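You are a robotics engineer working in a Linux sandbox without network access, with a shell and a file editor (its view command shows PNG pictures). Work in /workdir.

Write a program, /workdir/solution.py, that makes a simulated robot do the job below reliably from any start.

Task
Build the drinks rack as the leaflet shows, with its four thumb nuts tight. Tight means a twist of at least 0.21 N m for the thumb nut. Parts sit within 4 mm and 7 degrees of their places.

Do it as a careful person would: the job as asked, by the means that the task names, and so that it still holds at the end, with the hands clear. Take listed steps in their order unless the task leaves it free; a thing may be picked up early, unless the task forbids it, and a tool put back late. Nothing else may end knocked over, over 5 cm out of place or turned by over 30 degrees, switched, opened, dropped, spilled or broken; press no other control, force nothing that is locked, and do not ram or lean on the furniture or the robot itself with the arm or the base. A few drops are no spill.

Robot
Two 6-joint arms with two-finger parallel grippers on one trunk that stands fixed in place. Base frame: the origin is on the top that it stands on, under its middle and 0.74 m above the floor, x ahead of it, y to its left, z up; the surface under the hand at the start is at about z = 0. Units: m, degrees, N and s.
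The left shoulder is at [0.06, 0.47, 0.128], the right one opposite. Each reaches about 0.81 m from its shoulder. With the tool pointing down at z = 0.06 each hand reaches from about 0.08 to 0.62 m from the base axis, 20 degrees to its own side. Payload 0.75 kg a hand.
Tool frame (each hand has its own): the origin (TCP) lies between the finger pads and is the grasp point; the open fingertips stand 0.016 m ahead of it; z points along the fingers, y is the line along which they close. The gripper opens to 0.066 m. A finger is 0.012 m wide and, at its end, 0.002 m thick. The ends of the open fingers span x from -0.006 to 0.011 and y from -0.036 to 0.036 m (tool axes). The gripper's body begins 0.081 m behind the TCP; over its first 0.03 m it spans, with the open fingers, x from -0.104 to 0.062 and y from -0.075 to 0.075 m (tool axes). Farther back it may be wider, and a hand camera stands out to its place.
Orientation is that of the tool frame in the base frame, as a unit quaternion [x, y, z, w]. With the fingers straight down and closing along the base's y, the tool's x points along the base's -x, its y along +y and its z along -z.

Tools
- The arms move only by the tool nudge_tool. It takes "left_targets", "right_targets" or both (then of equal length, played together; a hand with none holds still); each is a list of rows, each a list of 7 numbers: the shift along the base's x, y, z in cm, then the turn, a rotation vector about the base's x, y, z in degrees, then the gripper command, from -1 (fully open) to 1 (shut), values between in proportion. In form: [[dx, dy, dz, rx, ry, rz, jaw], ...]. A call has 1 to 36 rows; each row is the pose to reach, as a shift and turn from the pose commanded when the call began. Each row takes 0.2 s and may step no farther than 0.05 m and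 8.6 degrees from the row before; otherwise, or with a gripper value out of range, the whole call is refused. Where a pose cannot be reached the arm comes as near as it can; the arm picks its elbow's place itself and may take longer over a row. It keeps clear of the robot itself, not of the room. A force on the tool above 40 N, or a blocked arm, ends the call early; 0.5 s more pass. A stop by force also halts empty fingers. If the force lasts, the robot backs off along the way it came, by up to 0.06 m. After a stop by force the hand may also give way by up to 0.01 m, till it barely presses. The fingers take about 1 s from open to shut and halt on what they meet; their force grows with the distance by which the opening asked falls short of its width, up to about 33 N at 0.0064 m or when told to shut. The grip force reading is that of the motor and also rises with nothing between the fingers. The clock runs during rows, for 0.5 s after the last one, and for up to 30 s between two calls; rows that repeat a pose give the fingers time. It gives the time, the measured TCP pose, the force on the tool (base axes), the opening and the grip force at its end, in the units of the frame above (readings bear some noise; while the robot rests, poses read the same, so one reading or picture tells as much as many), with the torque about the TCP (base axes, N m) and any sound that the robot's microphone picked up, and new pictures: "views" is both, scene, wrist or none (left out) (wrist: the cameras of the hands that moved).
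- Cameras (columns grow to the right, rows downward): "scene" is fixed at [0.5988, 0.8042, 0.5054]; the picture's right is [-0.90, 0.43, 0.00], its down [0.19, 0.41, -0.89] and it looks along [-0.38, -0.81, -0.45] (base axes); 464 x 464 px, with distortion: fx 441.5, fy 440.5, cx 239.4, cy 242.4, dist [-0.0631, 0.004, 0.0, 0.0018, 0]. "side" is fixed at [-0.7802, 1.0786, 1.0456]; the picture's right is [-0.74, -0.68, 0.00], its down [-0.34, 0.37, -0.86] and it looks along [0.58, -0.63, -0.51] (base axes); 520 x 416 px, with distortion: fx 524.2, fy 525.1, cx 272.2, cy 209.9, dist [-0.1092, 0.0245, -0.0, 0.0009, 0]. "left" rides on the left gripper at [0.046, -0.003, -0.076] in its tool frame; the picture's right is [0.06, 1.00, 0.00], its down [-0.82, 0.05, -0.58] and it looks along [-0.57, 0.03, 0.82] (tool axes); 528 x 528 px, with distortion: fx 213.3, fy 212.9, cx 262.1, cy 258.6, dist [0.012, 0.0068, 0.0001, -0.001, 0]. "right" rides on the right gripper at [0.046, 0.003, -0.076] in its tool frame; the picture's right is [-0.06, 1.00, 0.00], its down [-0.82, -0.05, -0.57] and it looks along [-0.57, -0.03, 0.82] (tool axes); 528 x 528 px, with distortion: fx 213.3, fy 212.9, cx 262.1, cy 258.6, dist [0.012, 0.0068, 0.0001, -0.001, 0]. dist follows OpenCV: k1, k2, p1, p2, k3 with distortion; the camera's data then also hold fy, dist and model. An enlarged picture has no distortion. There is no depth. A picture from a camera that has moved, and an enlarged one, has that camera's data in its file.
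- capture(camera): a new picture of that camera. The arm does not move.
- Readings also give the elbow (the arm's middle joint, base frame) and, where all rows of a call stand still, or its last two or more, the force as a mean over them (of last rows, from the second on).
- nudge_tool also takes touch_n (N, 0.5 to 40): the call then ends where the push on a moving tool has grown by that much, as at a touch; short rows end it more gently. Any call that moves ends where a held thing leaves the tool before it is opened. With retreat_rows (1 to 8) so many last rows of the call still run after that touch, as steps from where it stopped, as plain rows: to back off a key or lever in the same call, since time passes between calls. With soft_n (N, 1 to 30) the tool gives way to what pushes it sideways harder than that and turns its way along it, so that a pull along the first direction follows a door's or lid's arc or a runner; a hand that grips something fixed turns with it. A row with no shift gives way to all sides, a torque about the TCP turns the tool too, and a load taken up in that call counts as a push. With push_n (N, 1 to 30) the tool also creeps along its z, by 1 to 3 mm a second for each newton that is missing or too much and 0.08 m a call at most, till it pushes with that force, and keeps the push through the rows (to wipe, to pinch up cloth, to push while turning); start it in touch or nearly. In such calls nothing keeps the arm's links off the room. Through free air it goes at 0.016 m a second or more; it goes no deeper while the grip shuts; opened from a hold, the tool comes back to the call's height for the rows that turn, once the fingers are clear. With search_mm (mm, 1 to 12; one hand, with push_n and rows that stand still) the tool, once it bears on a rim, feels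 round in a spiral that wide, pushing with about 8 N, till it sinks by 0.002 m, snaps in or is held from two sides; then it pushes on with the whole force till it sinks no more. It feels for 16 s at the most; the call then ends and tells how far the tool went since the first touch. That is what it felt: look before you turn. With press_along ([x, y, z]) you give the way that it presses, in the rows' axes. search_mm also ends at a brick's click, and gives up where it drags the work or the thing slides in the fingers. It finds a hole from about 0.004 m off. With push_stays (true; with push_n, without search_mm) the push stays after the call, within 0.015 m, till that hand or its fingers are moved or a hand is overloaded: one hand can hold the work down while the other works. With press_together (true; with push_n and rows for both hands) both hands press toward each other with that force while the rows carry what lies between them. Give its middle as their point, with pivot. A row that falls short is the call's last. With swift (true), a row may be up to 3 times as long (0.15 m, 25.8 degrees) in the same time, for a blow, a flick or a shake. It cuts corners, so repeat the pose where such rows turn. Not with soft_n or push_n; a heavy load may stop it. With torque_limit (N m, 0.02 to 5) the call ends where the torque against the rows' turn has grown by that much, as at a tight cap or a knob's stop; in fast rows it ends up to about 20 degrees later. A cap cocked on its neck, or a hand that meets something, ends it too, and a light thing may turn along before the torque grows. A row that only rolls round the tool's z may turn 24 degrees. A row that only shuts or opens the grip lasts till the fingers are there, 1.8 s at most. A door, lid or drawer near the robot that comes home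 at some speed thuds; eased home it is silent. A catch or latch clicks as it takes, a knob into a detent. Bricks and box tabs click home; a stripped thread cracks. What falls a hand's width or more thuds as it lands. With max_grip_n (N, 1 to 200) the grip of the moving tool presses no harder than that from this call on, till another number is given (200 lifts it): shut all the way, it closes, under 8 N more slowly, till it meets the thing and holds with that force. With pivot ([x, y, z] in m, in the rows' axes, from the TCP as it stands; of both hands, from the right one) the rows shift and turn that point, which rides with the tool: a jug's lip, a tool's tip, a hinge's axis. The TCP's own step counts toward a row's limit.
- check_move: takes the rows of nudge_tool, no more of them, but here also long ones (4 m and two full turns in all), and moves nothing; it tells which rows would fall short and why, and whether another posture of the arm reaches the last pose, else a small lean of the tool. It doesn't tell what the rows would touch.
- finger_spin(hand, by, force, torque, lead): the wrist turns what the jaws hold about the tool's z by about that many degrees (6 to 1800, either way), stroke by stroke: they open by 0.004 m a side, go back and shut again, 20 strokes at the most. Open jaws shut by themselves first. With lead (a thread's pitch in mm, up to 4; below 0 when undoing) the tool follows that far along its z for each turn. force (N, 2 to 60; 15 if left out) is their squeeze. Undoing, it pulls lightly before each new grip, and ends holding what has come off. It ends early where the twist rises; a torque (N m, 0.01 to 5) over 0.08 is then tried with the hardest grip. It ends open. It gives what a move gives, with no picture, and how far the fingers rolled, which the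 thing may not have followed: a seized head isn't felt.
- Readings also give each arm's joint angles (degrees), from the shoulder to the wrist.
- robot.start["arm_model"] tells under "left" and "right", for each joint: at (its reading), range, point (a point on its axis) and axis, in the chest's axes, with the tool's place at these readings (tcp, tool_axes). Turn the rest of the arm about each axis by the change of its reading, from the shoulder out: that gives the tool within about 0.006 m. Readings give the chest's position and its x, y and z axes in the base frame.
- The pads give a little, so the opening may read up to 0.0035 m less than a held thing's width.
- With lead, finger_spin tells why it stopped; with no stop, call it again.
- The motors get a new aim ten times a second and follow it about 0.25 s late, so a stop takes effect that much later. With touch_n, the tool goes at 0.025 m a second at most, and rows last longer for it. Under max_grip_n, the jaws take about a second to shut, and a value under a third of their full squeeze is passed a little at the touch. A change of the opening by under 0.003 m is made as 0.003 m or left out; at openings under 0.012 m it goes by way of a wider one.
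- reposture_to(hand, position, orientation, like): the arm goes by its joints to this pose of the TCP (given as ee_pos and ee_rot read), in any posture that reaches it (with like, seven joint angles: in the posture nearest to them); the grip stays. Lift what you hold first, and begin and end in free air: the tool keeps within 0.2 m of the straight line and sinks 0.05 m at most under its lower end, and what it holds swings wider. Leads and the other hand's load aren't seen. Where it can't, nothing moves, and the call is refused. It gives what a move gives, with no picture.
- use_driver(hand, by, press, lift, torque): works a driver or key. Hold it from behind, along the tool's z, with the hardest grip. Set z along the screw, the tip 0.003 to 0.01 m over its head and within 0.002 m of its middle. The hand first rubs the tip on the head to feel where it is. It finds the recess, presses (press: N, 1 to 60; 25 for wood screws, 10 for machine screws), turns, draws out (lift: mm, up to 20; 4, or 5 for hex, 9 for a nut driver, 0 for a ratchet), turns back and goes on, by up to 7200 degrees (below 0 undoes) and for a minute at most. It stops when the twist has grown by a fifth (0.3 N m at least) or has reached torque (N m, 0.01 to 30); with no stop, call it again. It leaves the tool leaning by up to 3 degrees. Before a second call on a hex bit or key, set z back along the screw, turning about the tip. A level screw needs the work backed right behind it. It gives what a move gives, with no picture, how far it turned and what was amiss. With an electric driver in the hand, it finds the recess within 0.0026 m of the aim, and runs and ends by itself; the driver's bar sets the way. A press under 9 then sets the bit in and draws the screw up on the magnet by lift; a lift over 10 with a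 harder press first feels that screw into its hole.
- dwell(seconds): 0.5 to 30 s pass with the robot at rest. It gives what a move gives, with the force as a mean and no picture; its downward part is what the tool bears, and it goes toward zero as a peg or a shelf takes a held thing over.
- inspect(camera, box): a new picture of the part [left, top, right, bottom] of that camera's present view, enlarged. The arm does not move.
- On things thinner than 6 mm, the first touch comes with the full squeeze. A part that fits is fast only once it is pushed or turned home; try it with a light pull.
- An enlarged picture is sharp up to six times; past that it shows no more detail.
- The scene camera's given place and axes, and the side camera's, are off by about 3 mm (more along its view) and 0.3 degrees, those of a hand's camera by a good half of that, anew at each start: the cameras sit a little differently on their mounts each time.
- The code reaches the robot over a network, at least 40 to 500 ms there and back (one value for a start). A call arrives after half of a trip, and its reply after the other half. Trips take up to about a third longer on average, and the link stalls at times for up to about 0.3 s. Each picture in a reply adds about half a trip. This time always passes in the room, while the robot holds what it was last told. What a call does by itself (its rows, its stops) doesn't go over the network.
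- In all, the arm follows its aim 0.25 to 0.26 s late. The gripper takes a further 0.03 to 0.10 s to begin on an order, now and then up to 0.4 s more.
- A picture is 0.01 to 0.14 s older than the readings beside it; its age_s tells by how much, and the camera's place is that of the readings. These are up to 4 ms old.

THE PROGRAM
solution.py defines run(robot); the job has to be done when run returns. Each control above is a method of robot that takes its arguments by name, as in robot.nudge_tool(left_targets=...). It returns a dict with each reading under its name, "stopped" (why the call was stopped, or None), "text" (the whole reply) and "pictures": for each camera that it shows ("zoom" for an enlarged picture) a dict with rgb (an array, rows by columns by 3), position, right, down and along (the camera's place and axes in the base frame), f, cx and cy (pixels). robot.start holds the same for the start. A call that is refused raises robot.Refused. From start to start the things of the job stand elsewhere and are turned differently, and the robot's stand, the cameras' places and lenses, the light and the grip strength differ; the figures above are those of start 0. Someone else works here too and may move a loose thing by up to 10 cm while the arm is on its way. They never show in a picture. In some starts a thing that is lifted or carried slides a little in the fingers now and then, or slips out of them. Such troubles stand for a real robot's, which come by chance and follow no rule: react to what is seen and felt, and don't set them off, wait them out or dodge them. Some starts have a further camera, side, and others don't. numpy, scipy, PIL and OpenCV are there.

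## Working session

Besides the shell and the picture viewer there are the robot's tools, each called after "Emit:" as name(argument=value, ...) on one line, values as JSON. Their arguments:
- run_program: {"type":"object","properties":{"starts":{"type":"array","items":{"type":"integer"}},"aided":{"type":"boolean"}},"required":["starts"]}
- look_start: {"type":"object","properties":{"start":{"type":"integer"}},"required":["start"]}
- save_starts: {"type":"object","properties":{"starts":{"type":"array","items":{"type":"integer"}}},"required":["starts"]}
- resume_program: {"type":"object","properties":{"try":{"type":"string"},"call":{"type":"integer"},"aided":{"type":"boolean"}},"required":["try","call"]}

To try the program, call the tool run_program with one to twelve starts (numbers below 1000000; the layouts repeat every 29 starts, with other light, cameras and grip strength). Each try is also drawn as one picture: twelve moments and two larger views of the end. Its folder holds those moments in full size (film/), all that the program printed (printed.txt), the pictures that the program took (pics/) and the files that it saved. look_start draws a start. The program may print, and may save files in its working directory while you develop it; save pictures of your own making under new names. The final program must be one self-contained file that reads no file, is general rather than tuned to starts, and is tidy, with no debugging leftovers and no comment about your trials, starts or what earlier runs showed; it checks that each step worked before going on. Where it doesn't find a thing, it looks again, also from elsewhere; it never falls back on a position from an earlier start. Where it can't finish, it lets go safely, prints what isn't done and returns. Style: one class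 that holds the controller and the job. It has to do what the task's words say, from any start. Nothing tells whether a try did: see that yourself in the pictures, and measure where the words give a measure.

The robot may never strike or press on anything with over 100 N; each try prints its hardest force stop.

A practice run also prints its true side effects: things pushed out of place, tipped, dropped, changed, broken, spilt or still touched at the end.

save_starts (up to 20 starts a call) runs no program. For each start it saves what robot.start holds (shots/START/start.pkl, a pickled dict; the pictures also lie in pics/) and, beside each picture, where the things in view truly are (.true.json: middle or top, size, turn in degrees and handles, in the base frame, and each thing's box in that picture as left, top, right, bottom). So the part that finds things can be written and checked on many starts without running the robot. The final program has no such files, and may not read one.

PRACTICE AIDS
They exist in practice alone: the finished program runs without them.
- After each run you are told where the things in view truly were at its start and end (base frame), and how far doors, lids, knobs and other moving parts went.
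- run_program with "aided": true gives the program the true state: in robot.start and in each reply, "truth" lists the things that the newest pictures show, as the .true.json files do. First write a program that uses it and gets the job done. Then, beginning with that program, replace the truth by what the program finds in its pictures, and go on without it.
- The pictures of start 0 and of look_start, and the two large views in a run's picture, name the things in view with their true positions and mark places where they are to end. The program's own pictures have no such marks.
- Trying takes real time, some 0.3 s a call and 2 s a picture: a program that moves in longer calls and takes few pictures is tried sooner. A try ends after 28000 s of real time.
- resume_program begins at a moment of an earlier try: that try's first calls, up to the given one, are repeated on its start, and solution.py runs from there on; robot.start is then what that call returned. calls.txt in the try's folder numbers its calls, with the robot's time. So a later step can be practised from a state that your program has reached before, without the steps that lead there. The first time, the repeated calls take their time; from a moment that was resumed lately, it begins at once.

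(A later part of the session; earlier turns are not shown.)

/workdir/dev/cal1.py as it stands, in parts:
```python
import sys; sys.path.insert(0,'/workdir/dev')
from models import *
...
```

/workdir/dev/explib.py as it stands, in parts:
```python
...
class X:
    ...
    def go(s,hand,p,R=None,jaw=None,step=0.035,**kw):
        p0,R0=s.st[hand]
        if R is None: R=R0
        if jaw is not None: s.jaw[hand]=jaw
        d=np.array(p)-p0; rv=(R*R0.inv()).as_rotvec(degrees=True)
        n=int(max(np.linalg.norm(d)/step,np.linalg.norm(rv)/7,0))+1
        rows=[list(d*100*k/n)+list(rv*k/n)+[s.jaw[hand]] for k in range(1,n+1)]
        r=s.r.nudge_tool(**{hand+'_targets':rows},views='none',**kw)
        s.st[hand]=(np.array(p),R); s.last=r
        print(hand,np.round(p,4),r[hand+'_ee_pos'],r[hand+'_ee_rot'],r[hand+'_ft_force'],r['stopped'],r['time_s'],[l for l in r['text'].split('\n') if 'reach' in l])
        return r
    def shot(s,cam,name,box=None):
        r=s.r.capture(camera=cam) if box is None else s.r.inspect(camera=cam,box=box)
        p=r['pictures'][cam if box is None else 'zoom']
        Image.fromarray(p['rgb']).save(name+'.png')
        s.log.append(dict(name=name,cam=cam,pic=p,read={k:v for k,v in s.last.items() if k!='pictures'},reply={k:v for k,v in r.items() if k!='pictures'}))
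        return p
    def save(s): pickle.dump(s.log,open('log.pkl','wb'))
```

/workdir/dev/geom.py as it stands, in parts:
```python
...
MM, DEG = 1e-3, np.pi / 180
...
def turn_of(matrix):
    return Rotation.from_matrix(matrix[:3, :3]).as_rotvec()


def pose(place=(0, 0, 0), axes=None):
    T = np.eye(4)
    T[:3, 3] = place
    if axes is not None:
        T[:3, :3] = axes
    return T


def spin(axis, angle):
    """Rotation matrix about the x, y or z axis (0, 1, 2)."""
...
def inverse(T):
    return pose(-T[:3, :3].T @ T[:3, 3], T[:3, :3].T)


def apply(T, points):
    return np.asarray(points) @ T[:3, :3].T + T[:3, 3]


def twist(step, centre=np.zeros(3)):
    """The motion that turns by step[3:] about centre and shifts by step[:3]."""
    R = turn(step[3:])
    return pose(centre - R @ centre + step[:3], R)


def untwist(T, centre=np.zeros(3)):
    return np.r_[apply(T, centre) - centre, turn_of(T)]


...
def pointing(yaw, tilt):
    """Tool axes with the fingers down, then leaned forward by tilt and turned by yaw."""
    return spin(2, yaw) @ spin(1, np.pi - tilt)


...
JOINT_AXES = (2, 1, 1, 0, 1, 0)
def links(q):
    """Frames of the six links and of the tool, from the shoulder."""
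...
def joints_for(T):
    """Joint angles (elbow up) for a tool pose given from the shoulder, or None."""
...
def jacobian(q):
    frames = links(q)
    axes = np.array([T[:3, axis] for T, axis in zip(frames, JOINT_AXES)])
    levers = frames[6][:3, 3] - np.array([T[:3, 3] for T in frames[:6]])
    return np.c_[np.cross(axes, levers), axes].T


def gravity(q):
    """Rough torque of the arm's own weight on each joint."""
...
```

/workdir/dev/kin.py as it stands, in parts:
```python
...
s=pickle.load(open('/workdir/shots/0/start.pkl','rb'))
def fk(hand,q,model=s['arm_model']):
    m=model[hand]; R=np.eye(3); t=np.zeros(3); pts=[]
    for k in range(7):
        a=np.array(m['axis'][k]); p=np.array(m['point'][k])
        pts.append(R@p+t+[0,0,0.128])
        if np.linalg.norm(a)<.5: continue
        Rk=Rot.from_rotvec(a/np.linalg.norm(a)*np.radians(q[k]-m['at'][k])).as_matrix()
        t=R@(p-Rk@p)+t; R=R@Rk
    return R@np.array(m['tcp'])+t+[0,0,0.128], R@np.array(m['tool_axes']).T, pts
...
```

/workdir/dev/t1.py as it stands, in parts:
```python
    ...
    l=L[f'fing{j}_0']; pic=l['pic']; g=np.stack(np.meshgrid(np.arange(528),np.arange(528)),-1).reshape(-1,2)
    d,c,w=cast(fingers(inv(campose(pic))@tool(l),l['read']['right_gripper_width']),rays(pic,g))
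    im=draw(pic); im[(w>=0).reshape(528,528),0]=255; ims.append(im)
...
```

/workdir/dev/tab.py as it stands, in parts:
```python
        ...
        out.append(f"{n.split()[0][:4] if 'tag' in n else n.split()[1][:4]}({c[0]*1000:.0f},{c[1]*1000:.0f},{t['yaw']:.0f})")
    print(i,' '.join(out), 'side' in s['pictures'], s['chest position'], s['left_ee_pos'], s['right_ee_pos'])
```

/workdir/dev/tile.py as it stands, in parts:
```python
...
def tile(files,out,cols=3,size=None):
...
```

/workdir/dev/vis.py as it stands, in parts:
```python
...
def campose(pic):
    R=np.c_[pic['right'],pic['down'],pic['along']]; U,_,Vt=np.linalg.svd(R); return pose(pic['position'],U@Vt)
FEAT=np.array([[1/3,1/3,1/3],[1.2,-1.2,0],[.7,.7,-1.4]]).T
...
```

```bash
cd /workdir; cat > dev/shapes.py <<'EOF'
from geom import *

# ---------------------------------------------------------------- shapes (lengths in mm)

COLOURS = dict(table=(92, 122, 100), plate=(178, 176, 196), wall=(96, 95, 104), wood=(176, 142, 104),
               post=(165, 165, 182), stud=(130, 128, 128), divider=(205, 140, 150), sign=(195, 190, 190),
               nut=(52, 48, 50), hole=(22, 22, 22), card=(200, 195, 185), unknown=(np.nan,) * 3,
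               red=(190, 45, 45), orange=(215, 120, 35), yellow=(215, 190, 50),
               green=(45, 140, 70), blue=(45, 90, 190), purple=(125, 60, 165))


def solid(corners, colour):
    """A convex solid: its face planes, and its edges with the two faces that meet in each."""
    corners = np.asarray(corners, float) * MM
    hull = ConvexHull(corners)
    _, first, face = np.unique(np.round(hull.equations, 6) + 0., axis=0, return_index=True, return_inverse=True)
    face = face.ravel()
    edges = np.array([(*np.delete(triangle, k), face[i], face[j]) for i, triangle in enumerate(hull.simplices)
                      for k, j in enumerate(hull.neighbors[i]) if face[i] < face[j]])
    return Record(planes=hull.equations[first] * [1, 1, 1, -1], edges=corners[edges[:, :2]], faces=edges[:, 2:],
                  colours=np.tile(COLOURS[colour], (len(first), 1)), corners=corners)


def block(x, y, size_x, size_y, foot, top, colour):
    return [solid([(x + a * size_x / 2, y + b * size_y / 2, z) for a in (-1, 1) for b in (-1, 1)
                   for z in (foot, top)], colour)]


def disc(x, y, width, foot, top, colour, sides=12):
    radius = width / (1 + np.cos(np.pi / sides))
    return [solid([(x + radius * np.cos(a), y + radius * np.sin(a), z)
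                   for a in np.arange(sides) * 2 * np.pi / sides for z in (foot, top)], colour)]


def socket(x, y, size_x, size_y, foot, height, rim=1.5, chamfer=2.):
    """Four walls, 3 mm thick, with a chamfered mouth."""
    top = foot + height
    cut = ((0, foot), (0, top), (rim, top), (3, top - chamfer), (3, foot))
    return [solid([(x + a * (size_x / 2 - inset), y + b * (size_y / 2 - inset), z) for a, b in ends
                   for inset, z in cut], 'wall')
            for ends in (((-1, -1), (-1, 1)), ((1, -1), (1, 1)), ((-1, -1), (1, -1)), ((-1, 1), (1, 1)))]


def shape(*pieces):
    """Joins pieces (lists of solids) into one shape; each piece also gives one box to keep clear of."""
    solids = [s for piece in pieces for s in piece]
    counts = [len(s.planes) for s in solids]
    first = np.cumsum([0] + counts[:-1])
    bounds = np.array([(c.min(0), c.max(0)) for c in (np.concatenate([s.corners for s in p]) for p in pieces)])
    joined = {key: np.concatenate([vars(s)[key] for s in solids]) for key in ('planes', 'edges', 'colours', 'corners')}
    return Record(**joined, faces=np.concatenate([s.faces + k for s, k in zip(solids, first)]), first=first,
                  owner=np.repeat(np.arange(len(solids)), counts), boxes=bounds,
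                  low=bounds[:, 0].min(0), high=bounds[:, 1].max(0))


FLOOR = 18
TAG_SLOTS = [(-63, y) for y in (86, 0, -86)]
DIVIDER_SLOTS = [(2, y) for y in (43, -43)]
CORNERS = [(56, 145), (-56, 145), (56, -145), (-56, -145)]
SIGN_SLOT = (64, 0)
TRAY_DIVIDERS = [(-110, y) for y in (78, 26, -26, -78)]
TRAY_POSTS = [(90, y) for y in (87, 29, -29, -87)]
BAYS = ([socket(*at, 19, 43, FLOOR, 8) for at in TAG_SLOTS] + [socket(*at, 87, 12, FLOOR, 12) for at in DIVIDER_SLOTS])
SHAPES = dict(
    table=shape(block(300, 0, 900, 1400, -20, 0, 'table')),
    base=shape(block(0, 0, 150, 324, 4, FLOOR, 'plate'), *BAYS,
               *[socket(*at, 26.8, 26.8, FLOOR, 28, 1, 3) for at in CORNERS]),
    deck=shape(block(0, 0, 150, 324, FLOOR - 3, FLOOR, 'plate'), *BAYS, socket(*SIGN_SLOT, 12, 157, FLOOR, 12),
               *[block(x, 0, 3, 324, 0, FLOOR - 3, 'plate') for x in (-73.5, 73.5)],
               *[disc(*at, 7.6, FLOOR - 3.05, FLOOR + .05, 'hole') for at in CORNERS]),
    tray=shape(block(-25, 0, 290, 230, 0, 8, 'wood'), socket(0, 0, 13, 159, 8, 10),
               *[socket(*at, 89, 13, 8, 10) for at in TRAY_DIVIDERS],
               *[socket(*at, 28.8, 28.8, 8, 22, 1, 3) for at in TRAY_POSTS]),
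    divider=shape(block(0, 0, 79.4, 4.6, 0, 49.7, 'divider')),
    post=shape(block(0, 0, 19.4, 19.4, 0, 149.6, 'post'), disc(0, 0, 5.6, 149.6, 166, 'stud', 8)),
    sign=shape(block(0, 0, 5, 150, 0, 60, 'sign')),
    nut=shape(disc(0, 0, 29, 0, 16, 'nut', 16)),
    **{colour: shape(block(0, 0, 12, 36, 0, 30, colour))
       for colour in ('red', 'orange', 'yellow', 'green', 'blue', 'purple')})
FINGER = [[(9.5, -.3, 16), (-1.5, -.3, 15.5), (9.5, 2.5, 16), (-1.5, 2.5, 15.5), (21, 5, -40), (21.5, 24, -42),
           (-21, 6.5, -61), (-21, 28, -61), (22, 5, -61), (22, 28, -61)],
          [(x, y, z) for x, z in ((20, -42), (25, -44), (28, -50), (28, -60), (18, -82), (-22, -82), (-21, -61))
           for y in (4.5, 29)]]
FINGERS = {side: shape(*[[solid(np.array(part) * [1, side, 1], 'unknown')] for part in FINGER]) for side in (-1, 1)}
EOF
cat > dev/sight.py <<'EOF'
from shapes import *

# ---------------------------------------------------------------- matching shapes to pictures
# A scene is a list of (shape, pose in the camera's frame).

CONTRAST = np.array([[1 / 3, 1 / 3, 1 / 3], [1.2, -1.2, 0], [.7, .7, -1.4]], np.float32).T


def project(view, points):
    return points[..., :2] / points[..., 2:] * view.f + view.centre


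def rays(view, pixels):
    pixels = np.asarray(pixels, float)
    return np.concatenate([(pixels - view.centre) / view.f, np.ones(pixels.shape[:-1] + (1,))], -1)


def cast(scene, directions, up):
    """Depth, shaded colour and scene index of what each ray meets first."""
    count = len(directions)
    depth, colour, who = np.full(count, np.inf), np.full((count, 3), np.nan), np.full(count, -1)
    for k, (form, T) in enumerate(scene):
        eye, way = -T[:3, 3] @ T[:3, :3], directions @ T[:3, :3] + 1e-9
        a, b = (form.low - 1e-4 - eye) / way, (form.high + 1e-4 - eye) / way
        near, far = np.minimum(a, b).max(1), np.maximum(a, b).min(1)
        i = np.flatnonzero((near < far) & (far > 0) & (near < depth))
        if not len(i):
            continue
        slope = (way[i] @ form.planes[:, :3].T).astype(np.float32)
        slope[slope == 0] = 1e-12
        reach = (form.planes[:, 3] - form.planes[:, :3] @ eye).astype(np.float32) / slope
        entry = np.where(slope < 0, reach, -np.inf)
        near = np.maximum.reduceat(entry, form.first, 1)
        far = np.minimum.reduceat(np.where(slope < 0, np.inf, reach), form.first, 1)
        near[(near > far) | (near <= 0)] = np.inf
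        hit = near.min(1) < depth[i]
        face = np.where(form.owner == near[hit].argmin(1)[:, None], entry[hit], -np.inf).argmax(1)
        light = .6 + .4 * np.clip(form.planes[face, :3] @ (up @ T[:3, :3]), 0, 1)
        depth[i[hit]], colour[i[hit]], who[i[hit]] = near[hit].min(1), form.colours[face] * light[:, None], k
    return depth, colour, who


def outline(view, scene, which, most=900):
    """Points on the edges of the shapes `which` that should show, with the contrast expected across each."""
    found = []
    for k in which:
        form, T = scene[k]
        front = (form.planes[:, :3] @ (-T[:3, 3] @ T[:3, :3]) > form.planes[:, 3])[form.faces]
        normals = form.planes[form.faces, :3]
        ends = apply(T, form.edges[front.any(1) & (~front.all(1) | ((normals[:, 0] * normals[:, 1]).sum(1) < .85))])
        run = ends[:, 1] - ends[:, 0]
        count = np.clip(np.linalg.norm(run, axis=1) * view.f / np.maximum(ends[:, :, 2].mean(1), .05) / view.gap,
                        1, 150).astype(int)
        j = np.repeat(np.arange(len(ends)), count)
        share = (np.arange(count.sum()) - np.repeat(np.cumsum(count) - count, count) + .5) / count[j]
        found.append(np.c_[ends[j, 0] + share[:, None] * run[j], run[j], np.full(len(j), k)])
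    found = np.concatenate(found)
    found = found[found[:, 2] > .02]
    pixels = project(view, found[:, :3])
    inside = np.flatnonzero(((pixels > 3) & (pixels < view.size - 4)).all(1))
    inside = inside[np.linspace(0, len(inside) - 1, min(len(inside), 2 * most)).astype(int)]
    found, pixels = found[inside], pixels[inside]
    along = project(view, found[:, :3] + 1e-3 * found[:, 3:6]) - pixels
    across = along[:, ::-1] * [-1, 1] / (np.linalg.norm(along, axis=1)[:, None] + 1e-12)
    depth, colour, who = cast(scene, rays(view, np.r_[pixels - 1.5 * across, pixels + 1.5 * across, pixels]), view.up)
    before, after, _ = np.log(colour.reshape(3, -1, 3) + 8)
    change = (after - before) @ CONTRAST
    strength = np.linalg.norm(change, axis=1)
    keep = ((depth.reshape(3, -1)[2] > found[:, 2] - 5e-4) & (strength > .2)
            & (who.reshape(3, -1)[:2] == found[:, 6]).any(0))
    return Record(points=found[keep, :3], pixels=pixels[keep], across=across[keep],
                  change=change[keep] / strength[keep, None], strength=strength[keep])


def edge_peaks(view, edge, reach):
    """Offsets and weights of the matching colour steps across each outline point."""
    steps = np.arange(-reach - 3, reach + 4)
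    along, profile = edge.across[:, ::-1] * [1, -1], 0
    for k in range(-2, 3):
        at = ((edge.pixels + k * along)[:, None] + steps[:, None] * edge.across[:, None]).astype(np.float32)
        profile = profile + cv2.remap(view.image, at[..., 0], at[..., 1], cv2.INTER_LINEAR,
                                      borderMode=cv2.BORDER_REPLICATE)
    rise = 2 * (profile[:, 3:-1] - profile[:, 1:-3]) / (profile[:, 4:] + profile[:, :-4])
    rise = np.einsum('psc,pc->ps', rise, edge.change @ CONTRAST.T)
    a, b, c = rise[:, :-2], rise[:, 1:-1], rise[:, 2:]
    offset = steps[3:-3] + np.clip(.5 * (a - c) / np.minimum(a - 2 * b + c, -1e-6), -.5, .5)
    return offset, np.where((b >= a) & (b > c) & (b > .05), np.minimum(b / (.4 * edge.strength[:, None]), 1), 0)


def slide(view, edge, reach, angle, zoom):
    """The likeliest places of the outline when it is shifted, turned and scaled in the picture."""
    stride = max(1, round(reach / 20))
    image = np.log(cv2.GaussianBlur(view.image, (0, 0), .7 * stride)[::stride, ::stride]) @ CONTRAST
    reach = int(reach / stride)
    pad = reach + 40
    slopes = np.pad(np.dstack([cv2.Sobel(image, -1, 1, 0, scale=.25), cv2.Sobel(image, -1, 0, 1, scale=.25)]),
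                    ((pad, pad), (pad, pad), (0, 0)))
    some = np.linspace(0, len(edge.pixels) - 1, min(len(edge.pixels), 200)).astype(int)
    weights = (np.c_[edge.change * edge.across[:, :1], edge.change * edge.across[:, 1:]]
               / (.25 * edge.strength[:, None]))[some].astype(np.float32)
    middle, grid = edge.pixels.mean(0), np.arange(-reach, reach + 1) / reach
    extent = np.linalg.norm(edge.pixels - middle, axis=1).mean() / stride
    places = []
    for a in np.linspace(-angle, angle + 1e-9, 2 * min(int(angle * extent / 2), 3) + 1, endpoint=True):
        pass
EOF
python3 - <<'EOF'
import re
s=open('/workdir/dev/sight.py').read()
s=s[:s.index("    for a in np.linspace(-angle")]
s+='''    turns, scales = (min(int(most * extent / 2), limit) for most, limit in ((angle, 3), (zoom, 2)))
    for a in np.arange(-turns, turns + 1) * angle / (turns + .5):
        for z in 1 + np.arange(-scales, scales + 1) * zoom / (scales + .5):
            pixels = z * (edge.pixels - middle) @ spin(2, a)[:2, :2].T + middle
            cells = np.clip(np.round(pixels[some] / stride).astype(int) + pad, reach, len(slopes) - reach - 1)
            score = sum(np.clip(slopes[y - reach:y + reach + 1, x - reach:x + reach + 1] @ w, -.5, 1)
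                        for (x, y), w in zip(cells, weights)) * (1 - .15 * (grid[:, None] ** 2 + grid ** 2))
            y, x = np.unravel_index(score.argmax(), score.shape)
            places.append((score[y, x], pixels + stride * np.array([x - reach, y - reach])))
    return [pixels for _, pixels in sorted(places, key=lambda place: -place[0])[:4]]


def image_motion(view, points, centre):
    """How the pixels of points change with a twist about centre."""
    J = np.zeros((len(points), 2, 3))
    J[:, 0, 0] = J[:, 1, 1] = 1
    J[:, :, 2] = -points[:, :2] / points[:, 2:]
    J *= view.f / points[:, 2, None, None]
    return np.concatenate([J, np.cross((points - centre)[:, None], J)], 2)


def match(view, scene, which, centre, doubt):
    """The twist about centre, of covariance doubt, that lays the shapes `which` on the picture.

    Also gives the information that the picture holds on it, and the share of the outline that was found."""
    prior, first = np.linalg.inv(doubt), outline(view, scene, which)
    best = Record(step=np.zeros(6), information=0 * prior, score=0., count=len(first.points), edge=first)
    if best.count < 12:
        return best
    J = image_motion(view, first.points, centre)
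    reach = min(3 * np.sqrt(np.einsum('pia,ab,pib->pi', J, doubt, J).mean(0).max()), 90)
    angle, zoom = min(2 * np.sqrt(doubt[5, 5]), .3), min(2 * np.sqrt(doubt[2, 2]) / first.points[:, 2].mean(), .12)
    for goal in slide(view, first, reach, angle, zoom) + [None] if reach > 8 else [None]:
        M, edge = np.eye(4), first
        for _ in range(3 * (goal is not None)):
            points = apply(M, first.points)
            J = image_motion(view, points, centre).reshape(-1, 6)
            pull = J.T @ (goal - project(view, points)).ravel() / len(points) - prior @ untwist(M, centre)
            M = twist(np.linalg.solve(J.T @ J / len(points) + prior, pull), centre) @ M
        for stage, widths in enumerate(((6, 4, 2.5) if reach > 8 else (4, 2.5), (2, 1.3, .8))):
            if stage or goal is not None:
                edge = outline(view, [(form, M @ T if k in which else T) for k, (form, T) in enumerate(scene)], which)
            if len(edge.points) < 12:
                break
            rest, each = apply(inverse(M), edge.points), np.arange(len(edge.points))
            offset, quality = edge_peaks(view, edge, int(3 * widths[0]) + 1)
            for width in np.repeat(widths, 3):
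                points = apply(M, rest)
                miss = offset - ((project(view, points) - edge.pixels) * edge.across).sum(1)[:, None]
                weight = quality / (1 + (miss / width) ** 2 / 2) ** 2
                miss, weight = miss[each, weight.argmax(1)], weight.max(1)
                J = (image_motion(view, points, centre) * edge.across[:, :, None]).sum(1)
                scaled = weight / (max(width, 1) ** 2 * max(1, len(weight) / 100))
                information = J.T @ (scaled[:, None] * J)
                pull = J.T @ (scaled * miss) - prior @ untwist(M, centre)
                M = twist(np.linalg.solve(information + prior, pull), centre) @ M
        else:
            edge.found = (np.abs(miss) < max(1.2, .3 * MM * view.f / points[:, 2].mean())) & (weight > .1)
            edge.at = project(view, apply(M, rest))
            if edge.found.mean() > best.score:
                best = Record(step=untwist(M, centre), information=information, score=edge.found.mean(),
                              count=len(miss), edge=edge)
            if best.score > .72:
                break
    return best
'''
open('/workdir/dev/sight.py','w').write(s)
EOF
cat > dev/core.py <<'EOF'
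from sight import *

# ---------------------------------------------------------------- the arms' figures

JOINT_LOW = np.array([-150, -60, -62, -140, 14, -168]) * DEG
JOINT_HIGH = np.array([150, 66, 80, 140, 122, 168]) * DEG
STIFFNESS = np.array([43, 265, 227, 10.4, 37, 10.4])
FULL_OPEN = .066
# What is estimated for each arm: joint offsets, the stand's place, the camera's mount, sag, and
# joint offsets that hold only near the present posture.
OFFSET, STAND, MOUNT, SAG, LOCAL = slice(0, 6), slice(6, 12), slice(12, 18), slice(18, 24), slice(24, 30)
ARM_DOUBT = np.r_[np.array([1, 1, 1, 2.5, 2.5, 2.5]) * DEG, [5 * MM, 4 * MM, 2 * MM], [.35 * DEG] * 3,
                  [1.7 * MM] * 3, [.2 * DEG] * 3, np.array([0, .05, .07, .2, .2, .2]) * DEG,
                  np.array([.03, .03, .04, .1, .1, .1]) * DEG]
# A joint trails its command by: bias + direction * (friction + rubbing * |torque|) + give * torque.
TRAIL = np.array([[0, .22, 0, 0], [0, .15, .09, 0], [0, .33, 0, 0], [0, .17, 0, 0], [0, .15, 0, 0], [0, .17, 0, 0]]) * DEG
TRAIL_DOUBT = np.array([[.1, .1, 0, 0], [.5, .15, .04, .15], [.6, .12, 0, .2], [.3, .1, 0, 3], [.3, .1, 0, 1],
                        [.1, .1, 0, 0]]) * DEG


def doubts(across, height, tilt, yaw):
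    """Standard deviations of a pose, given in mm and degrees."""
    return np.array([across * MM, across * MM, height * MM, tilt * DEG, tilt * DEG, yaw * DEG])


def carry_over(T, centre):
    """Turns a small twist in the frame T into a twist about centre in the outer frame."""
    R, A = T[:3, :3], np.zeros((6, 6))
    A[:3, :3] = A[3:, 3:] = R
    A[:3, 3:] = np.cross(R.T, centre - T[:3, 3]).T
    return A


class Core:
    def __init__(self, robot):
        self.robot = robot
        self.things = []
        self.doubt = np.zeros((0, 0))
        self.left, self.right = self.arms = [self.new_arm(name) for name in ('left', 'right')]
        self.take_readings(robot.start)
        for arm in self.arms:
            picture = robot.start['pictures'][arm.name]
            arm.mount = inverse(pose(arm.shoulder) @ links(arm.q)[6]) @ self.camera_pose(picture)
            arm.lens = Record(f=picture['f'], centre=np.array([picture['cx'], picture['cy']]),
                              size=len(picture['rgb']))
            arm.seen_at = arm.q

    def log(self, *a):
        pass

    # ------------------------------------------------------------ what is believed

    def new_states(self, deviations):
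        start = len(self.doubt)
        self.doubt = np.pad(self.doubt, (0, len(deviations)))
        self.doubt[start:, start:] = np.diag(deviations ** 2)
        return np.arange(start, len(self.doubt))

    def new_arm(self, name):
        start = self.robot.start
        shoulder = np.add(start['chest position'], start['arm_model'][name]['point'][1])
        return Record(name=name, kind='arm', shoulder=shoulder, errors=np.zeros(len(ARM_DOUBT)), aim=None,
                      states=self.new_states(ARM_DOUBT), opening=FULL_OPEN, trail=TRAIL.copy(),
                      trail_doubt=np.array([np.diag(row ** 2) for row in TRAIL_DOUBT]))

    def new_thing(self, kind, T, deviations, parent=None):
        thing = Record(kind=kind, shape=SHAPES[kind], states=self.new_states(np.zeros(6)), parent=None, T=T)
        self.things.append(thing)
        self.believe(thing, T, deviations, parent)
        return thing

    def believe(self, thing, T, deviations, parent=None, frame=None):
        """Sets a thing at T in its parent; the deviations hold in frame (the parent's axes at the thing)."""
        thing.T, thing.parent = T, parent
        A = carry_over(inverse(T) @ (pose(T[:3, 3]) if frame is None else frame), np.zeros(3))
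        self.doubt[thing.states] = self.doubt[:, thing.states] = 0
        self.doubt[np.ix_(thing.states, thing.states)] = A * deviations ** 2 @ A.T

    def where(self, thing):
        if thing is None:
            return np.eye(4)
        return self.frames(thing, thing.q)[6] if thing.kind == 'arm' else self.where(thing.parent) @ thing.T

    def family(self, thing):
        """The thing with all that stands on it, or an arm with what it holds."""
        return [thing] + [t for child in self.things if child.parent is thing for t in self.family(child)]

    def joint_errors(self, arm, q):
        return arm.errors[OFFSET] + arm.errors[LOCAL] + arm.errors[SAG] * gravity(q)

    def stand(self, arm):
        return pose(arm.shoulder) @ twist(arm.errors[STAND])

    def frames(self, arm, q):
        """Where the links and the tool truly are when the joints read q."""
        return self.stand(arm) @ np.array(links(q + self.joint_errors(arm, q)))

    def posture(self, arm, T, margin=0.):
        """The joint readings that truly bring the tool to T, or None if it is out of reach."""
        q = joints_for(inverse(self.stand(arm)) @ T)
        if q is not None:
            q = q - self.joint_errors(arm, q)
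            if (q > JOINT_LOW + margin).all() and (q < JOINT_HIGH - margin).all():
                return q
        return None

    def sensitivity(self, thing, centre):
        """How a thing or a tool moves (a twist about centre) with each of the estimated figures."""
        J = np.zeros((6, len(self.doubt)))
        while thing is not None and thing.kind != 'arm':
            J[:, thing.states] = carry_over(self.where(thing), centre)
            thing = thing.parent
        if thing is not None:
            joints = np.array([carry_over(T, centre)[:, 3 + axis]
                               for T, axis in zip(self.frames(thing, thing.q), JOINT_AXES)]).T
            J[:, thing.states[OFFSET]] = J[:, thing.states[LOCAL]] = joints
            J[:, thing.states[SAG]] = joints * gravity(thing.q)
            J[:, thing.states[STAND]] = carry_over(self.stand(thing), centre)
        return J

    # ------------------------------------------------------------ seeing

    @staticmethod
    def camera_pose(picture):
        U, _, V = np.linalg.svd(np.c_[picture['right'], picture['down'], picture['along']])
        return pose(picture['position'], U @ V)

    def camera(self, arm, tool=None):
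        return (self.where(arm) if tool is None else tool) @ arm.mount @ twist(arm.errors[MOUNT])

    def photograph(self, arm, points=None, border=.012):
        """A picture of the hand's camera, enlarged to show the given points."""
        size = arm.lens.size
        box = [0, 0, size, size]
        if points is not None:
            points = apply(inverse(self.camera(arm)), points)
            points[:, 2] = np.maximum(points[:, 2], .02)
            pixels, extra = project(arm.lens, points), arm.lens.f * border / points[:, 2:]
            low, high = np.clip((pixels - extra).min(0), 0, size), np.clip((pixels + extra).max(0), 0, size)
            side = int(np.clip((high - low).max(), size / 4, size))
            corner = np.clip((low + high - side) / 2, 0, size - side).astype(int)
            box = [*corner.tolist(), *(corner + side).tolist()]
        picture = self.robot.inspect(camera=arm.name, box=box)['pictures']['zoom']
        q = joints_for(pose(-arm.shoulder) @ self.camera_pose(picture) @ inverse(arm.mount))
        arm.q = arm.q if q is None else q
        keep, local = np.exp(-np.abs(arm.q - arm.seen_at).sum() / .5), arm.states[LOCAL]
        arm.seen_at = arm.q
        arm.errors[LOCAL] *= keep
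        self.doubt[local] *= keep
        self.doubt[:, local] *= keep
        self.doubt[local, local] += (1 - keep ** 2) * ARM_DOUBT[LOCAL] ** 2
        return Record(arm=arm, rgb=picture['rgb'], f=picture['f'], centre=np.array([picture['cx'], picture['cy']]),
                      size=np.array(picture['rgb'].shape[1::-1]), gap=6., up=self.camera(arm)[2, :3],
                      image=cv2.GaussianBlur(picture['rgb'].astype(np.float32), (0, 0), .6) + 8)

    def scene(self, arm):
        """All known shapes in the frame of this hand's camera, the things first."""
        shapes = [(thing.shape, self.where(thing)) for thing in self.things] + [(SHAPES['table'], np.eye(4))]
        for hand in self.arms:
            tool = self.where(hand)
            shapes += [(FINGERS[side], tool @ pose((0, side * hand.width / 2, 0))) for side in (-1, 1)]
        to_camera = inverse(self.camera(arm))
        return [(form, to_camera @ T) for form, T in shapes]

    def measure(self, view, thing, least=.6, count=12, alone=False):
        """Matches a thing to the picture and, if it is there, corrects all beliefs by it."""
        arm, camera = view.arm, self.camera(view.arm)
        centre = apply(self.where(thing), (thing.shape.low + thing.shape.high) / 2)
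        J = self.sensitivity(thing, centre) - self.sensitivity(arm, centre)
        J[:, arm.states[MOUNT]] -= carry_over(camera, centre)
        J = carry_over(pose(axes=camera[:3, :3].T), np.zeros(3)) @ J
        doubt = J @ self.doubt @ J.T + np.diag(doubts(.15, .25, .08, .08) ** 2)
        group = [thing] if alone else self.family(thing)
        which = [k for k, t in enumerate(self.things) if any(t is member for member in group)]
        fit = match(view, self.scene(arm), which, apply(inverse(camera), centre), doubt)
        prior = np.linalg.inv(doubt)
        fit.surprise = np.sqrt(fit.step @ prior @ fit.step)
        fit.good = fit.score > least and fit.count >= count and fit.surprise < 6
        self.log('measure', view, thing, fit)
        if fit.good:
            gain = self.doubt @ J.T @ prior
            self.doubt -= gain @ (doubt - np.linalg.inv(fit.information + prior)) @ gain.T
            self.doubt = (self.doubt + self.doubt.T) / 2
            change = gain @ fit.step
            for hand in self.arms:
                hand.errors += change[hand.states]
            for other in self.things:
                other.T = other.T @ twist(change[other.states])
        return fit

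    # ------------------------------------------------------------ moving

    def take_readings(self, reply):
        for arm in self.arms:
            axes = Rotation.from_quat(reply[arm.name + '_ee_rot']).as_matrix()
            q = joints_for(pose(np.array(reply[arm.name + '_ee_pos']) - arm.shoulder, axes))
            arm.q = arm.q if q is None else q
            arm.width = reply[arm.name + '_gripper_width']
            arm.squeeze = reply[arm.name + '_finger_force']
        self.reply = reply

    def reposture(self, arm, q):
        """Goes to q by an absolute command, after which the commanded pose is known again."""
        T = pose(arm.shoulder) @ links(q)[6]
        mirror = -1 if arm is self.left else 1
        like = np.array([mirror * q[0], q[1], 0, q[2] + np.pi / 2, mirror * q[3], q[4], mirror * q[5]]) / DEG
        self.take_readings(self.robot.reposture_to(
            hand=arm.name, position=T[:3, 3].tolist(), orientation=Rotation.from_matrix(T[:3, :3]).as_quat().tolist(),
            like=like.tolist()))
        arm.aim = q

    @staticmethod
    def trail_terms(q, direction):
        torque = gravity(q)
        return np.c_[np.ones(6), direction, direction * np.abs(torque), torque - [0, 3, 3.8, 0, 0, 0]]

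    def play(self, arm, aims, **options):
        """Sends the commanded postures as rows. False if the arm was stopped on its way."""
        rows, last = [], arm.aim
        for aim in aims:
            count = 1
            while True:
                poses = [links(last + (aim - last) * k / count)[6] for k in range(count + 1)]
                steps = np.array([np.r_[(b - a)[:3, 3], turn_of(b @ inverse(a))] for a, b in zip(poses, poses[1:])])
                size = max(np.linalg.norm(steps[:, :3], axis=1).max() / .045,
                           np.linalg.norm(steps[:, 3:], axis=1).max() / (8 * DEG))
                if size < 1:
                    break
                count = int(count * size) + 1
            rows += [last + (aim - last) * (k + 1) / count for k in range(count)]
            last = aim
        while rows:
            origin, targets = links(arm.aim)[6], []
            for q in rows[:36]:
                T = links(q)[6]
                rotation = turn_of(T @ inverse(origin)) / DEG
                if np.linalg.norm(rotation) > 160:
                    break
                targets.append([*(100 * (T - origin)[:3, 3]).tolist(), *rotation.tolist(),
                                1 - 2 * arm.opening / FULL_OPEN])
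            reply = self.robot.nudge_tool(**{arm.name + '_targets': targets}, views='none', **options)
            self.take_readings(reply)
            arm.aim, rows = rows[len(targets) - 1], rows[len(targets):]
            self.log('reply', arm, reply)
            if reply['stopped'] or 'out of reach' in reply['text']:
                arm.aim = None
                return False
        return True

    def follow(self, arm, path, push=None, free=True):
        """Moves through the postures of path, leading each joint by what it is expected to trail.

        With push, the tool presses with that force at the end."""
        if arm.aim is None:
            arm.aim = arm.q + (arm.trail * self.trail_terms(arm.q, np.zeros(6))).sum(1)
            arm.lost = True
        start, last, aims, direction = arm.q, arm.q, [], np.zeros(6)
        for q in path:
            direction = np.clip(direction + (q - last) / (.04 * DEG), -1, 1)
            terms, last = self.trail_terms(q, direction), q
            aims.append(q + (arm.trail * terms).sum(1))
        if push is not None:
            lead = jacobian(last)[:3].T @ push / STIFFNESS
            aims += [aims[-1] + lead * share for share in (.5, 1, 1)]
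        if not self.play(arm, aims):
            return False
        if free and push is None:
            self.log('trail', arm, last, direction)
            for j in np.flatnonzero(np.abs(direction) == 1):
                doubt = arm.trail_doubt[j]
                doubt[0, 0] += (.04 * DEG) ** 2 + (.25 * DEG) ** 2 * min(np.abs(last - start).sum(), 1)
                gain = doubt @ terms[j] / (terms[j] @ doubt @ terms[j] + (.1 * DEG) ** 2)
                arm.trail[j] += gain * np.clip(last[j] - arm.q[j], -3 * DEG, 3 * DEG)
                doubt -= np.outer(gain, terms[j] @ doubt)
        return True
EOF
cat > dev/devlog.py <<'EOF'
"""Development logging mix-in."""
from core import *
import pickle,time,os
from PIL import Image
np.set_printoptions(precision=2,suppress=True,linewidth=200)
U=np.array([1000]*3+[1/DEG]*3)
def draw(view,*edges):
    im=(255*(view.rgb/255.)**.7).astype(np.uint8).copy()
    for e in edges:
        for k,u in enumerate(getattr(e,'at',e.pixels)):
            ok=hasattr(e,'found') and e.found[k]
            cv2.circle(im,tuple(np.round(u*16).astype(int).tolist()),14,(0,255,0) if ok else (255,0,0),-1,cv2.LINE_AA,4)
    return im
class Log:
    out=None; npic=0; save_fits=True
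    def say(s,*a):
        if s.out is None: s.out=open('out.txt','w',buffering=1)
        print(f"{s.reply['time_s']:6.1f}",*a,file=s.out)
    def log(s,what,*a):
        if what=='measure':
            view,thing,fit=a
            if not hasattr(view,'n'): s.npic+=1; view.n=s.npic; view.edges=[]
            view.edges.append(fit.edge)
            if fit.count>=12:
                s.say(f'  pic{view.n}',view.arm.name,thing.kind,f'score {fit.score:.2f} n {fit.count} surprise {fit.surprise:.1f}',fit.step*U,'' if fit.good else 'REJECT')
            if s.save_fits: Image.fromarray(draw(view,*view.edges)).save(f'fit{view.n:03d}.jpg',quality=88)
        elif what=='reply':
            arm,r=a
            extra=[l for l in r['text'].split('\n') if not l.startswith(('time_s','left_','right_','chest'))]
            if r['stopped'] or extra: s.say('  REPLY',arm.name,r['stopped'],extra)
        elif what=='trail':
            arm,q,d=a
            if getattr(s,'verbose',0): s.say('  trail',arm.name,untwist(links(arm.q)[6]@inverse(links(q)[6]),links(q)[6][:3,3])*U,d,arm.trail[:,1]/DEG)
        else: s.say(what,*a)
EOF
cat > solution.py <<'EOF'
import sys,os; os.environ['OMP_NUM_THREADS']='1'; sys.path.insert(0,'/workdir/dev')
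from devlog import *
class X(Log,Core):
    verbose=1
    def go(s,arm,p,yaw,tilt):
        q=s.posture(arm,pose(p,pointing(yaw*DEG,tilt*DEG)))
        if q is None: s.say('unreachable',p); return False
        n=int(np.abs(q-arm.q).sum()/.2)+2
        return s.follow(arm,[arm.q+(q-arm.q)*(k+1)/n for k in range(n)])
    def keep(s,arm,name,pts=None):
        v=s.photograph(arm,pts)
        for t in (s.base,s.tray): s.measure(v,t,count=100)
        s.kept[name]=dict(rgb=v.rgb,f=v.f,centre=v.centre,cam=s.camera(arm),frames={a.name:s.frames(a,a.q) for a in s.arms},width={a.name:a.width for a in s.arms})
        Image.fromarray(v.rgb).save(name+'.png')
def run(robot):
    s=X(robot); s.kept={}; L,R=s.arms
    sg=[t for t in robot.start['truth'] if 'sign' in t['name']][0]['centre']
    s.base=s.new_thing('base',pose([sg[0]-.045,sg[1]+.325,0]),doubts(5,.1,.03,1))
    s.tray=s.new_thing('tray',pose([sg[0],sg[1],0]),doubts(5,.1,.03,1))
    for k,P in(('divider',TRAY_DIVIDERS),('post',TRAY_POSTS),('sign',[(0,0)])):
        for p in P: s.new_thing(k,pose(np.r_[p,8]*MM),doubts(.5,.1,.3,.5),s.tray)
    s.reposture(L,s.posture(L,pose([.3,.35,.3],pointing(0,0)))); s.reposture(R,s.posture(R,pose([.3,-.35,.3],pointing(0,0))))
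    for arm,m in((R,-1),(L,1)):
        for k,(p,yaw,tilt) in enumerate((([.33,m*.12,.27],-m*60,20),([.25,m*.02,.25],0,20),([.36,0,.2],-m*90,10),([.36,m*.25,.28],0,10),([.35,m*.1,.25],0,45),([.3,m*.1,.26],-m*140,20),([.27,m*.2,.26],-m*150,45),([.3,m*.3,.28],m*150,10),([.3,m*.25,.28],m*60,-10))):
            if s.go(arm,p,yaw,tilt): s.keep(arm,f'{arm.name}{k}')
        s.go(arm,[.3,m*.35,.3],0,0)
        s.say(arm.errors[:6]/DEG,arm.errors[6:12]*U,arm.errors[12:18]*U,arm.errors[18:24]/DEG)
        s.say(np.sqrt(np.diag(s.doubt))[arm.states]/np.r_[[DEG]*6,1/U,1/U,[DEG]*12]); s.say(arm.trail.T/DEG)
    s.go(R,[.3,-.2,.3],90,60)
    for k,yaw in enumerate((0,90,-90)):
        s.go(L,[.33,.13,.24],yaw,0); s.keep(R,f'hand{k}')
    s.say(s.base.T[:3,3]*1000,s.tray.T[:3,3]*1000,sg)
    pickle.dump((s.kept,s.base.T,s.tray.T),open('kept.pkl','wb'))
EOF
```

```text
(no output)
```

Emit:
run_program(starts=[0,2], aided=true)

```text
start 0: the program ran to its end; ended at 122 s after 46 calls; force stops 0; side effects: none; picture: runs/013_start0/film.png
truly, at the start (base frame, m): upper deck middle [0.365, 0.23, 0.015], turned 0.0 degrees; rack post middle [0.495, -0.303, 0.091], turned -90.0 degrees; bay divider middle [0.295, -0.312, 0.033], turned -90.0 degrees; rack post middle [0.495, -0.361, 0.091], turned -90.0 degrees; bay divider middle [0.295, -0.364, 0.033], turned -90.0 degrees; rack post middle [0.495, -0.419, 0.091], turned -90.0 degrees; bay divider middle [0.295, -0.416, 0.033], turned -90.0 degrees; rack post middle [0.495, -0.477, 0.091], turned -90.0 degrees; bay divider middle [0.295, -0.468, 0.033], turned -90.0 degrees; red bay tag middle [0.126, -0.125, 0.015], turned 159.0 degrees; orange bay tag middle [0.482, -0.112, 0.015], turned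 -145.0 degrees; yellow bay tag middle [0.227, -0.018, 0.015], turned 105.0 degrees; green bay tag middle [0.064, 0.087, 0.015], turned 23.0 degrees; blue bay tag middle [0.51, -0.172, 0.015], turned -69.0 degrees; purple bay tag middle [0.119, -0.259, 0.015], turned 146.0 degrees; drinks sign middle [0.405, -0.39, 0.038], turned -90.0 degrees
truly, at the end (base frame, m): upper deck middle [0.365, 0.23, 0.015], turned 0.0 degrees; rack post middle [0.495, -0.303, 0.091], turned -90.0 degrees; bay divider middle [0.295, -0.312, 0.033], turned -90.0 degrees; rack post middle [0.495, -0.361, 0.091], turned -90.0 degrees; bay divider middle [0.295, -0.364, 0.033], turned -90.0 degrees; rack post middle [0.495, -0.419, 0.091], turned -90.0 degrees; bay divider middle [0.295, -0.416, 0.033], turned -90.0 degrees; rack post middle [0.495, -0.477, 0.091], turned -90.0 degrees; bay divider middle [0.295, -0.468, 0.033], turned -90.0 degrees; red bay tag middle [0.126, -0.125, 0.015], turned 159.0 degrees; orange bay tag middle [0.482, -0.112, 0.015], turned -145.0 degrees; yellow bay tag middle [0.227, -0.018, 0.015], turned 105.0 degrees; green bay tag middle [0.064, 0.087, 0.015], turned 23.0 degrees; blue bay tag middle [0.51, -0.172, 0.015], turned -69.0 degrees; purple bay tag middle [0.119, -0.259, 0.015], turned 146.0 degrees; drinks sign middle [0.405, -0.39, 0.038], turned -90.0 degrees

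start 2: the program ran to its end; ended at 129 s after 46 calls; force stops 0; side effects: none; picture: runs/013_start2/film.png
truly, at the start (base frame, m): upper deck middle [0.372, 0.294, 0.015], turned -2.0 degrees; rack post middle [0.495, -0.253, 0.091], turned -90.0 degrees; bay divider middle [0.295, -0.262, 0.033], turned -90.0 degrees; rack post middle [0.495, -0.311, 0.091], turned -90.0 degrees; bay divider middle [0.295, -0.314, 0.033], turned -90.0 degrees; rack post middle [0.495, -0.369, 0.091], turned -90.0 degrees; bay divider middle [0.295, -0.366, 0.033], turned -90.0 degrees; rack post middle [0.495, -0.427, 0.091], turned -90.0 degrees; bay divider middle [0.295, -0.418, 0.033], turned -90.0 degrees; red bay tag middle [0.181, -0.188, 0.015], turned 141.0 degrees; orange bay tag middle [0.121, -0.029, 0.015], turned 97.0 degrees; yellow bay tag middle [0.482, 0.014, 0.015], turned -10.0 degrees; green bay tag middle [0.088, 0.069, 0.015], turned -104.0 degrees; blue bay tag middle [0.324, -0.467, 0.015], turned -15.0 degrees; purple bay tag middle [0.477, -0.047, 0.015], turned -103.0 degrees; drinks sign middle [0.405, -0.34, 0.038], turned -90.0 degrees
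truly, at the end (base frame, m): upper deck middle [0.372, 0.294, 0.015], turned -2.0 degrees; rack post middle [0.495, -0.253, 0.091], turned -90.0 degrees; bay divider middle [0.295, -0.262, 0.033], turned -90.0 degrees; rack post middle [0.495, -0.311, 0.091], turned -90.0 degrees; bay divider middle [0.295, -0.314, 0.033], turned -90.0 degrees; rack post middle [0.495, -0.369, 0.091], turned -90.0 degrees; bay divider middle [0.295, -0.366, 0.033], turned -90.0 degrees; rack post middle [0.495, -0.427, 0.091], turned -90.0 degrees; bay divider middle [0.295, -0.418, 0.033], turned -90.0 degrees; red bay tag middle [0.181, -0.188, 0.015], turned 141.0 degrees; orange bay tag middle [0.121, -0.029, 0.015], turned 97.0 degrees; yellow bay tag middle [0.482, 0.014, 0.015], turned -10.0 degrees; green bay tag middle [0.088, 0.069, 0.015], turned -104.0 degrees; blue bay tag middle [0.324, -0.467, 0.015], turned -15.0 degrees; purple bay tag middle [0.477, -0.047, 0.015], turned -103.0 degrees; drinks sign middle [0.405, -0.34, 0.038], turned -90.0 degrees
```

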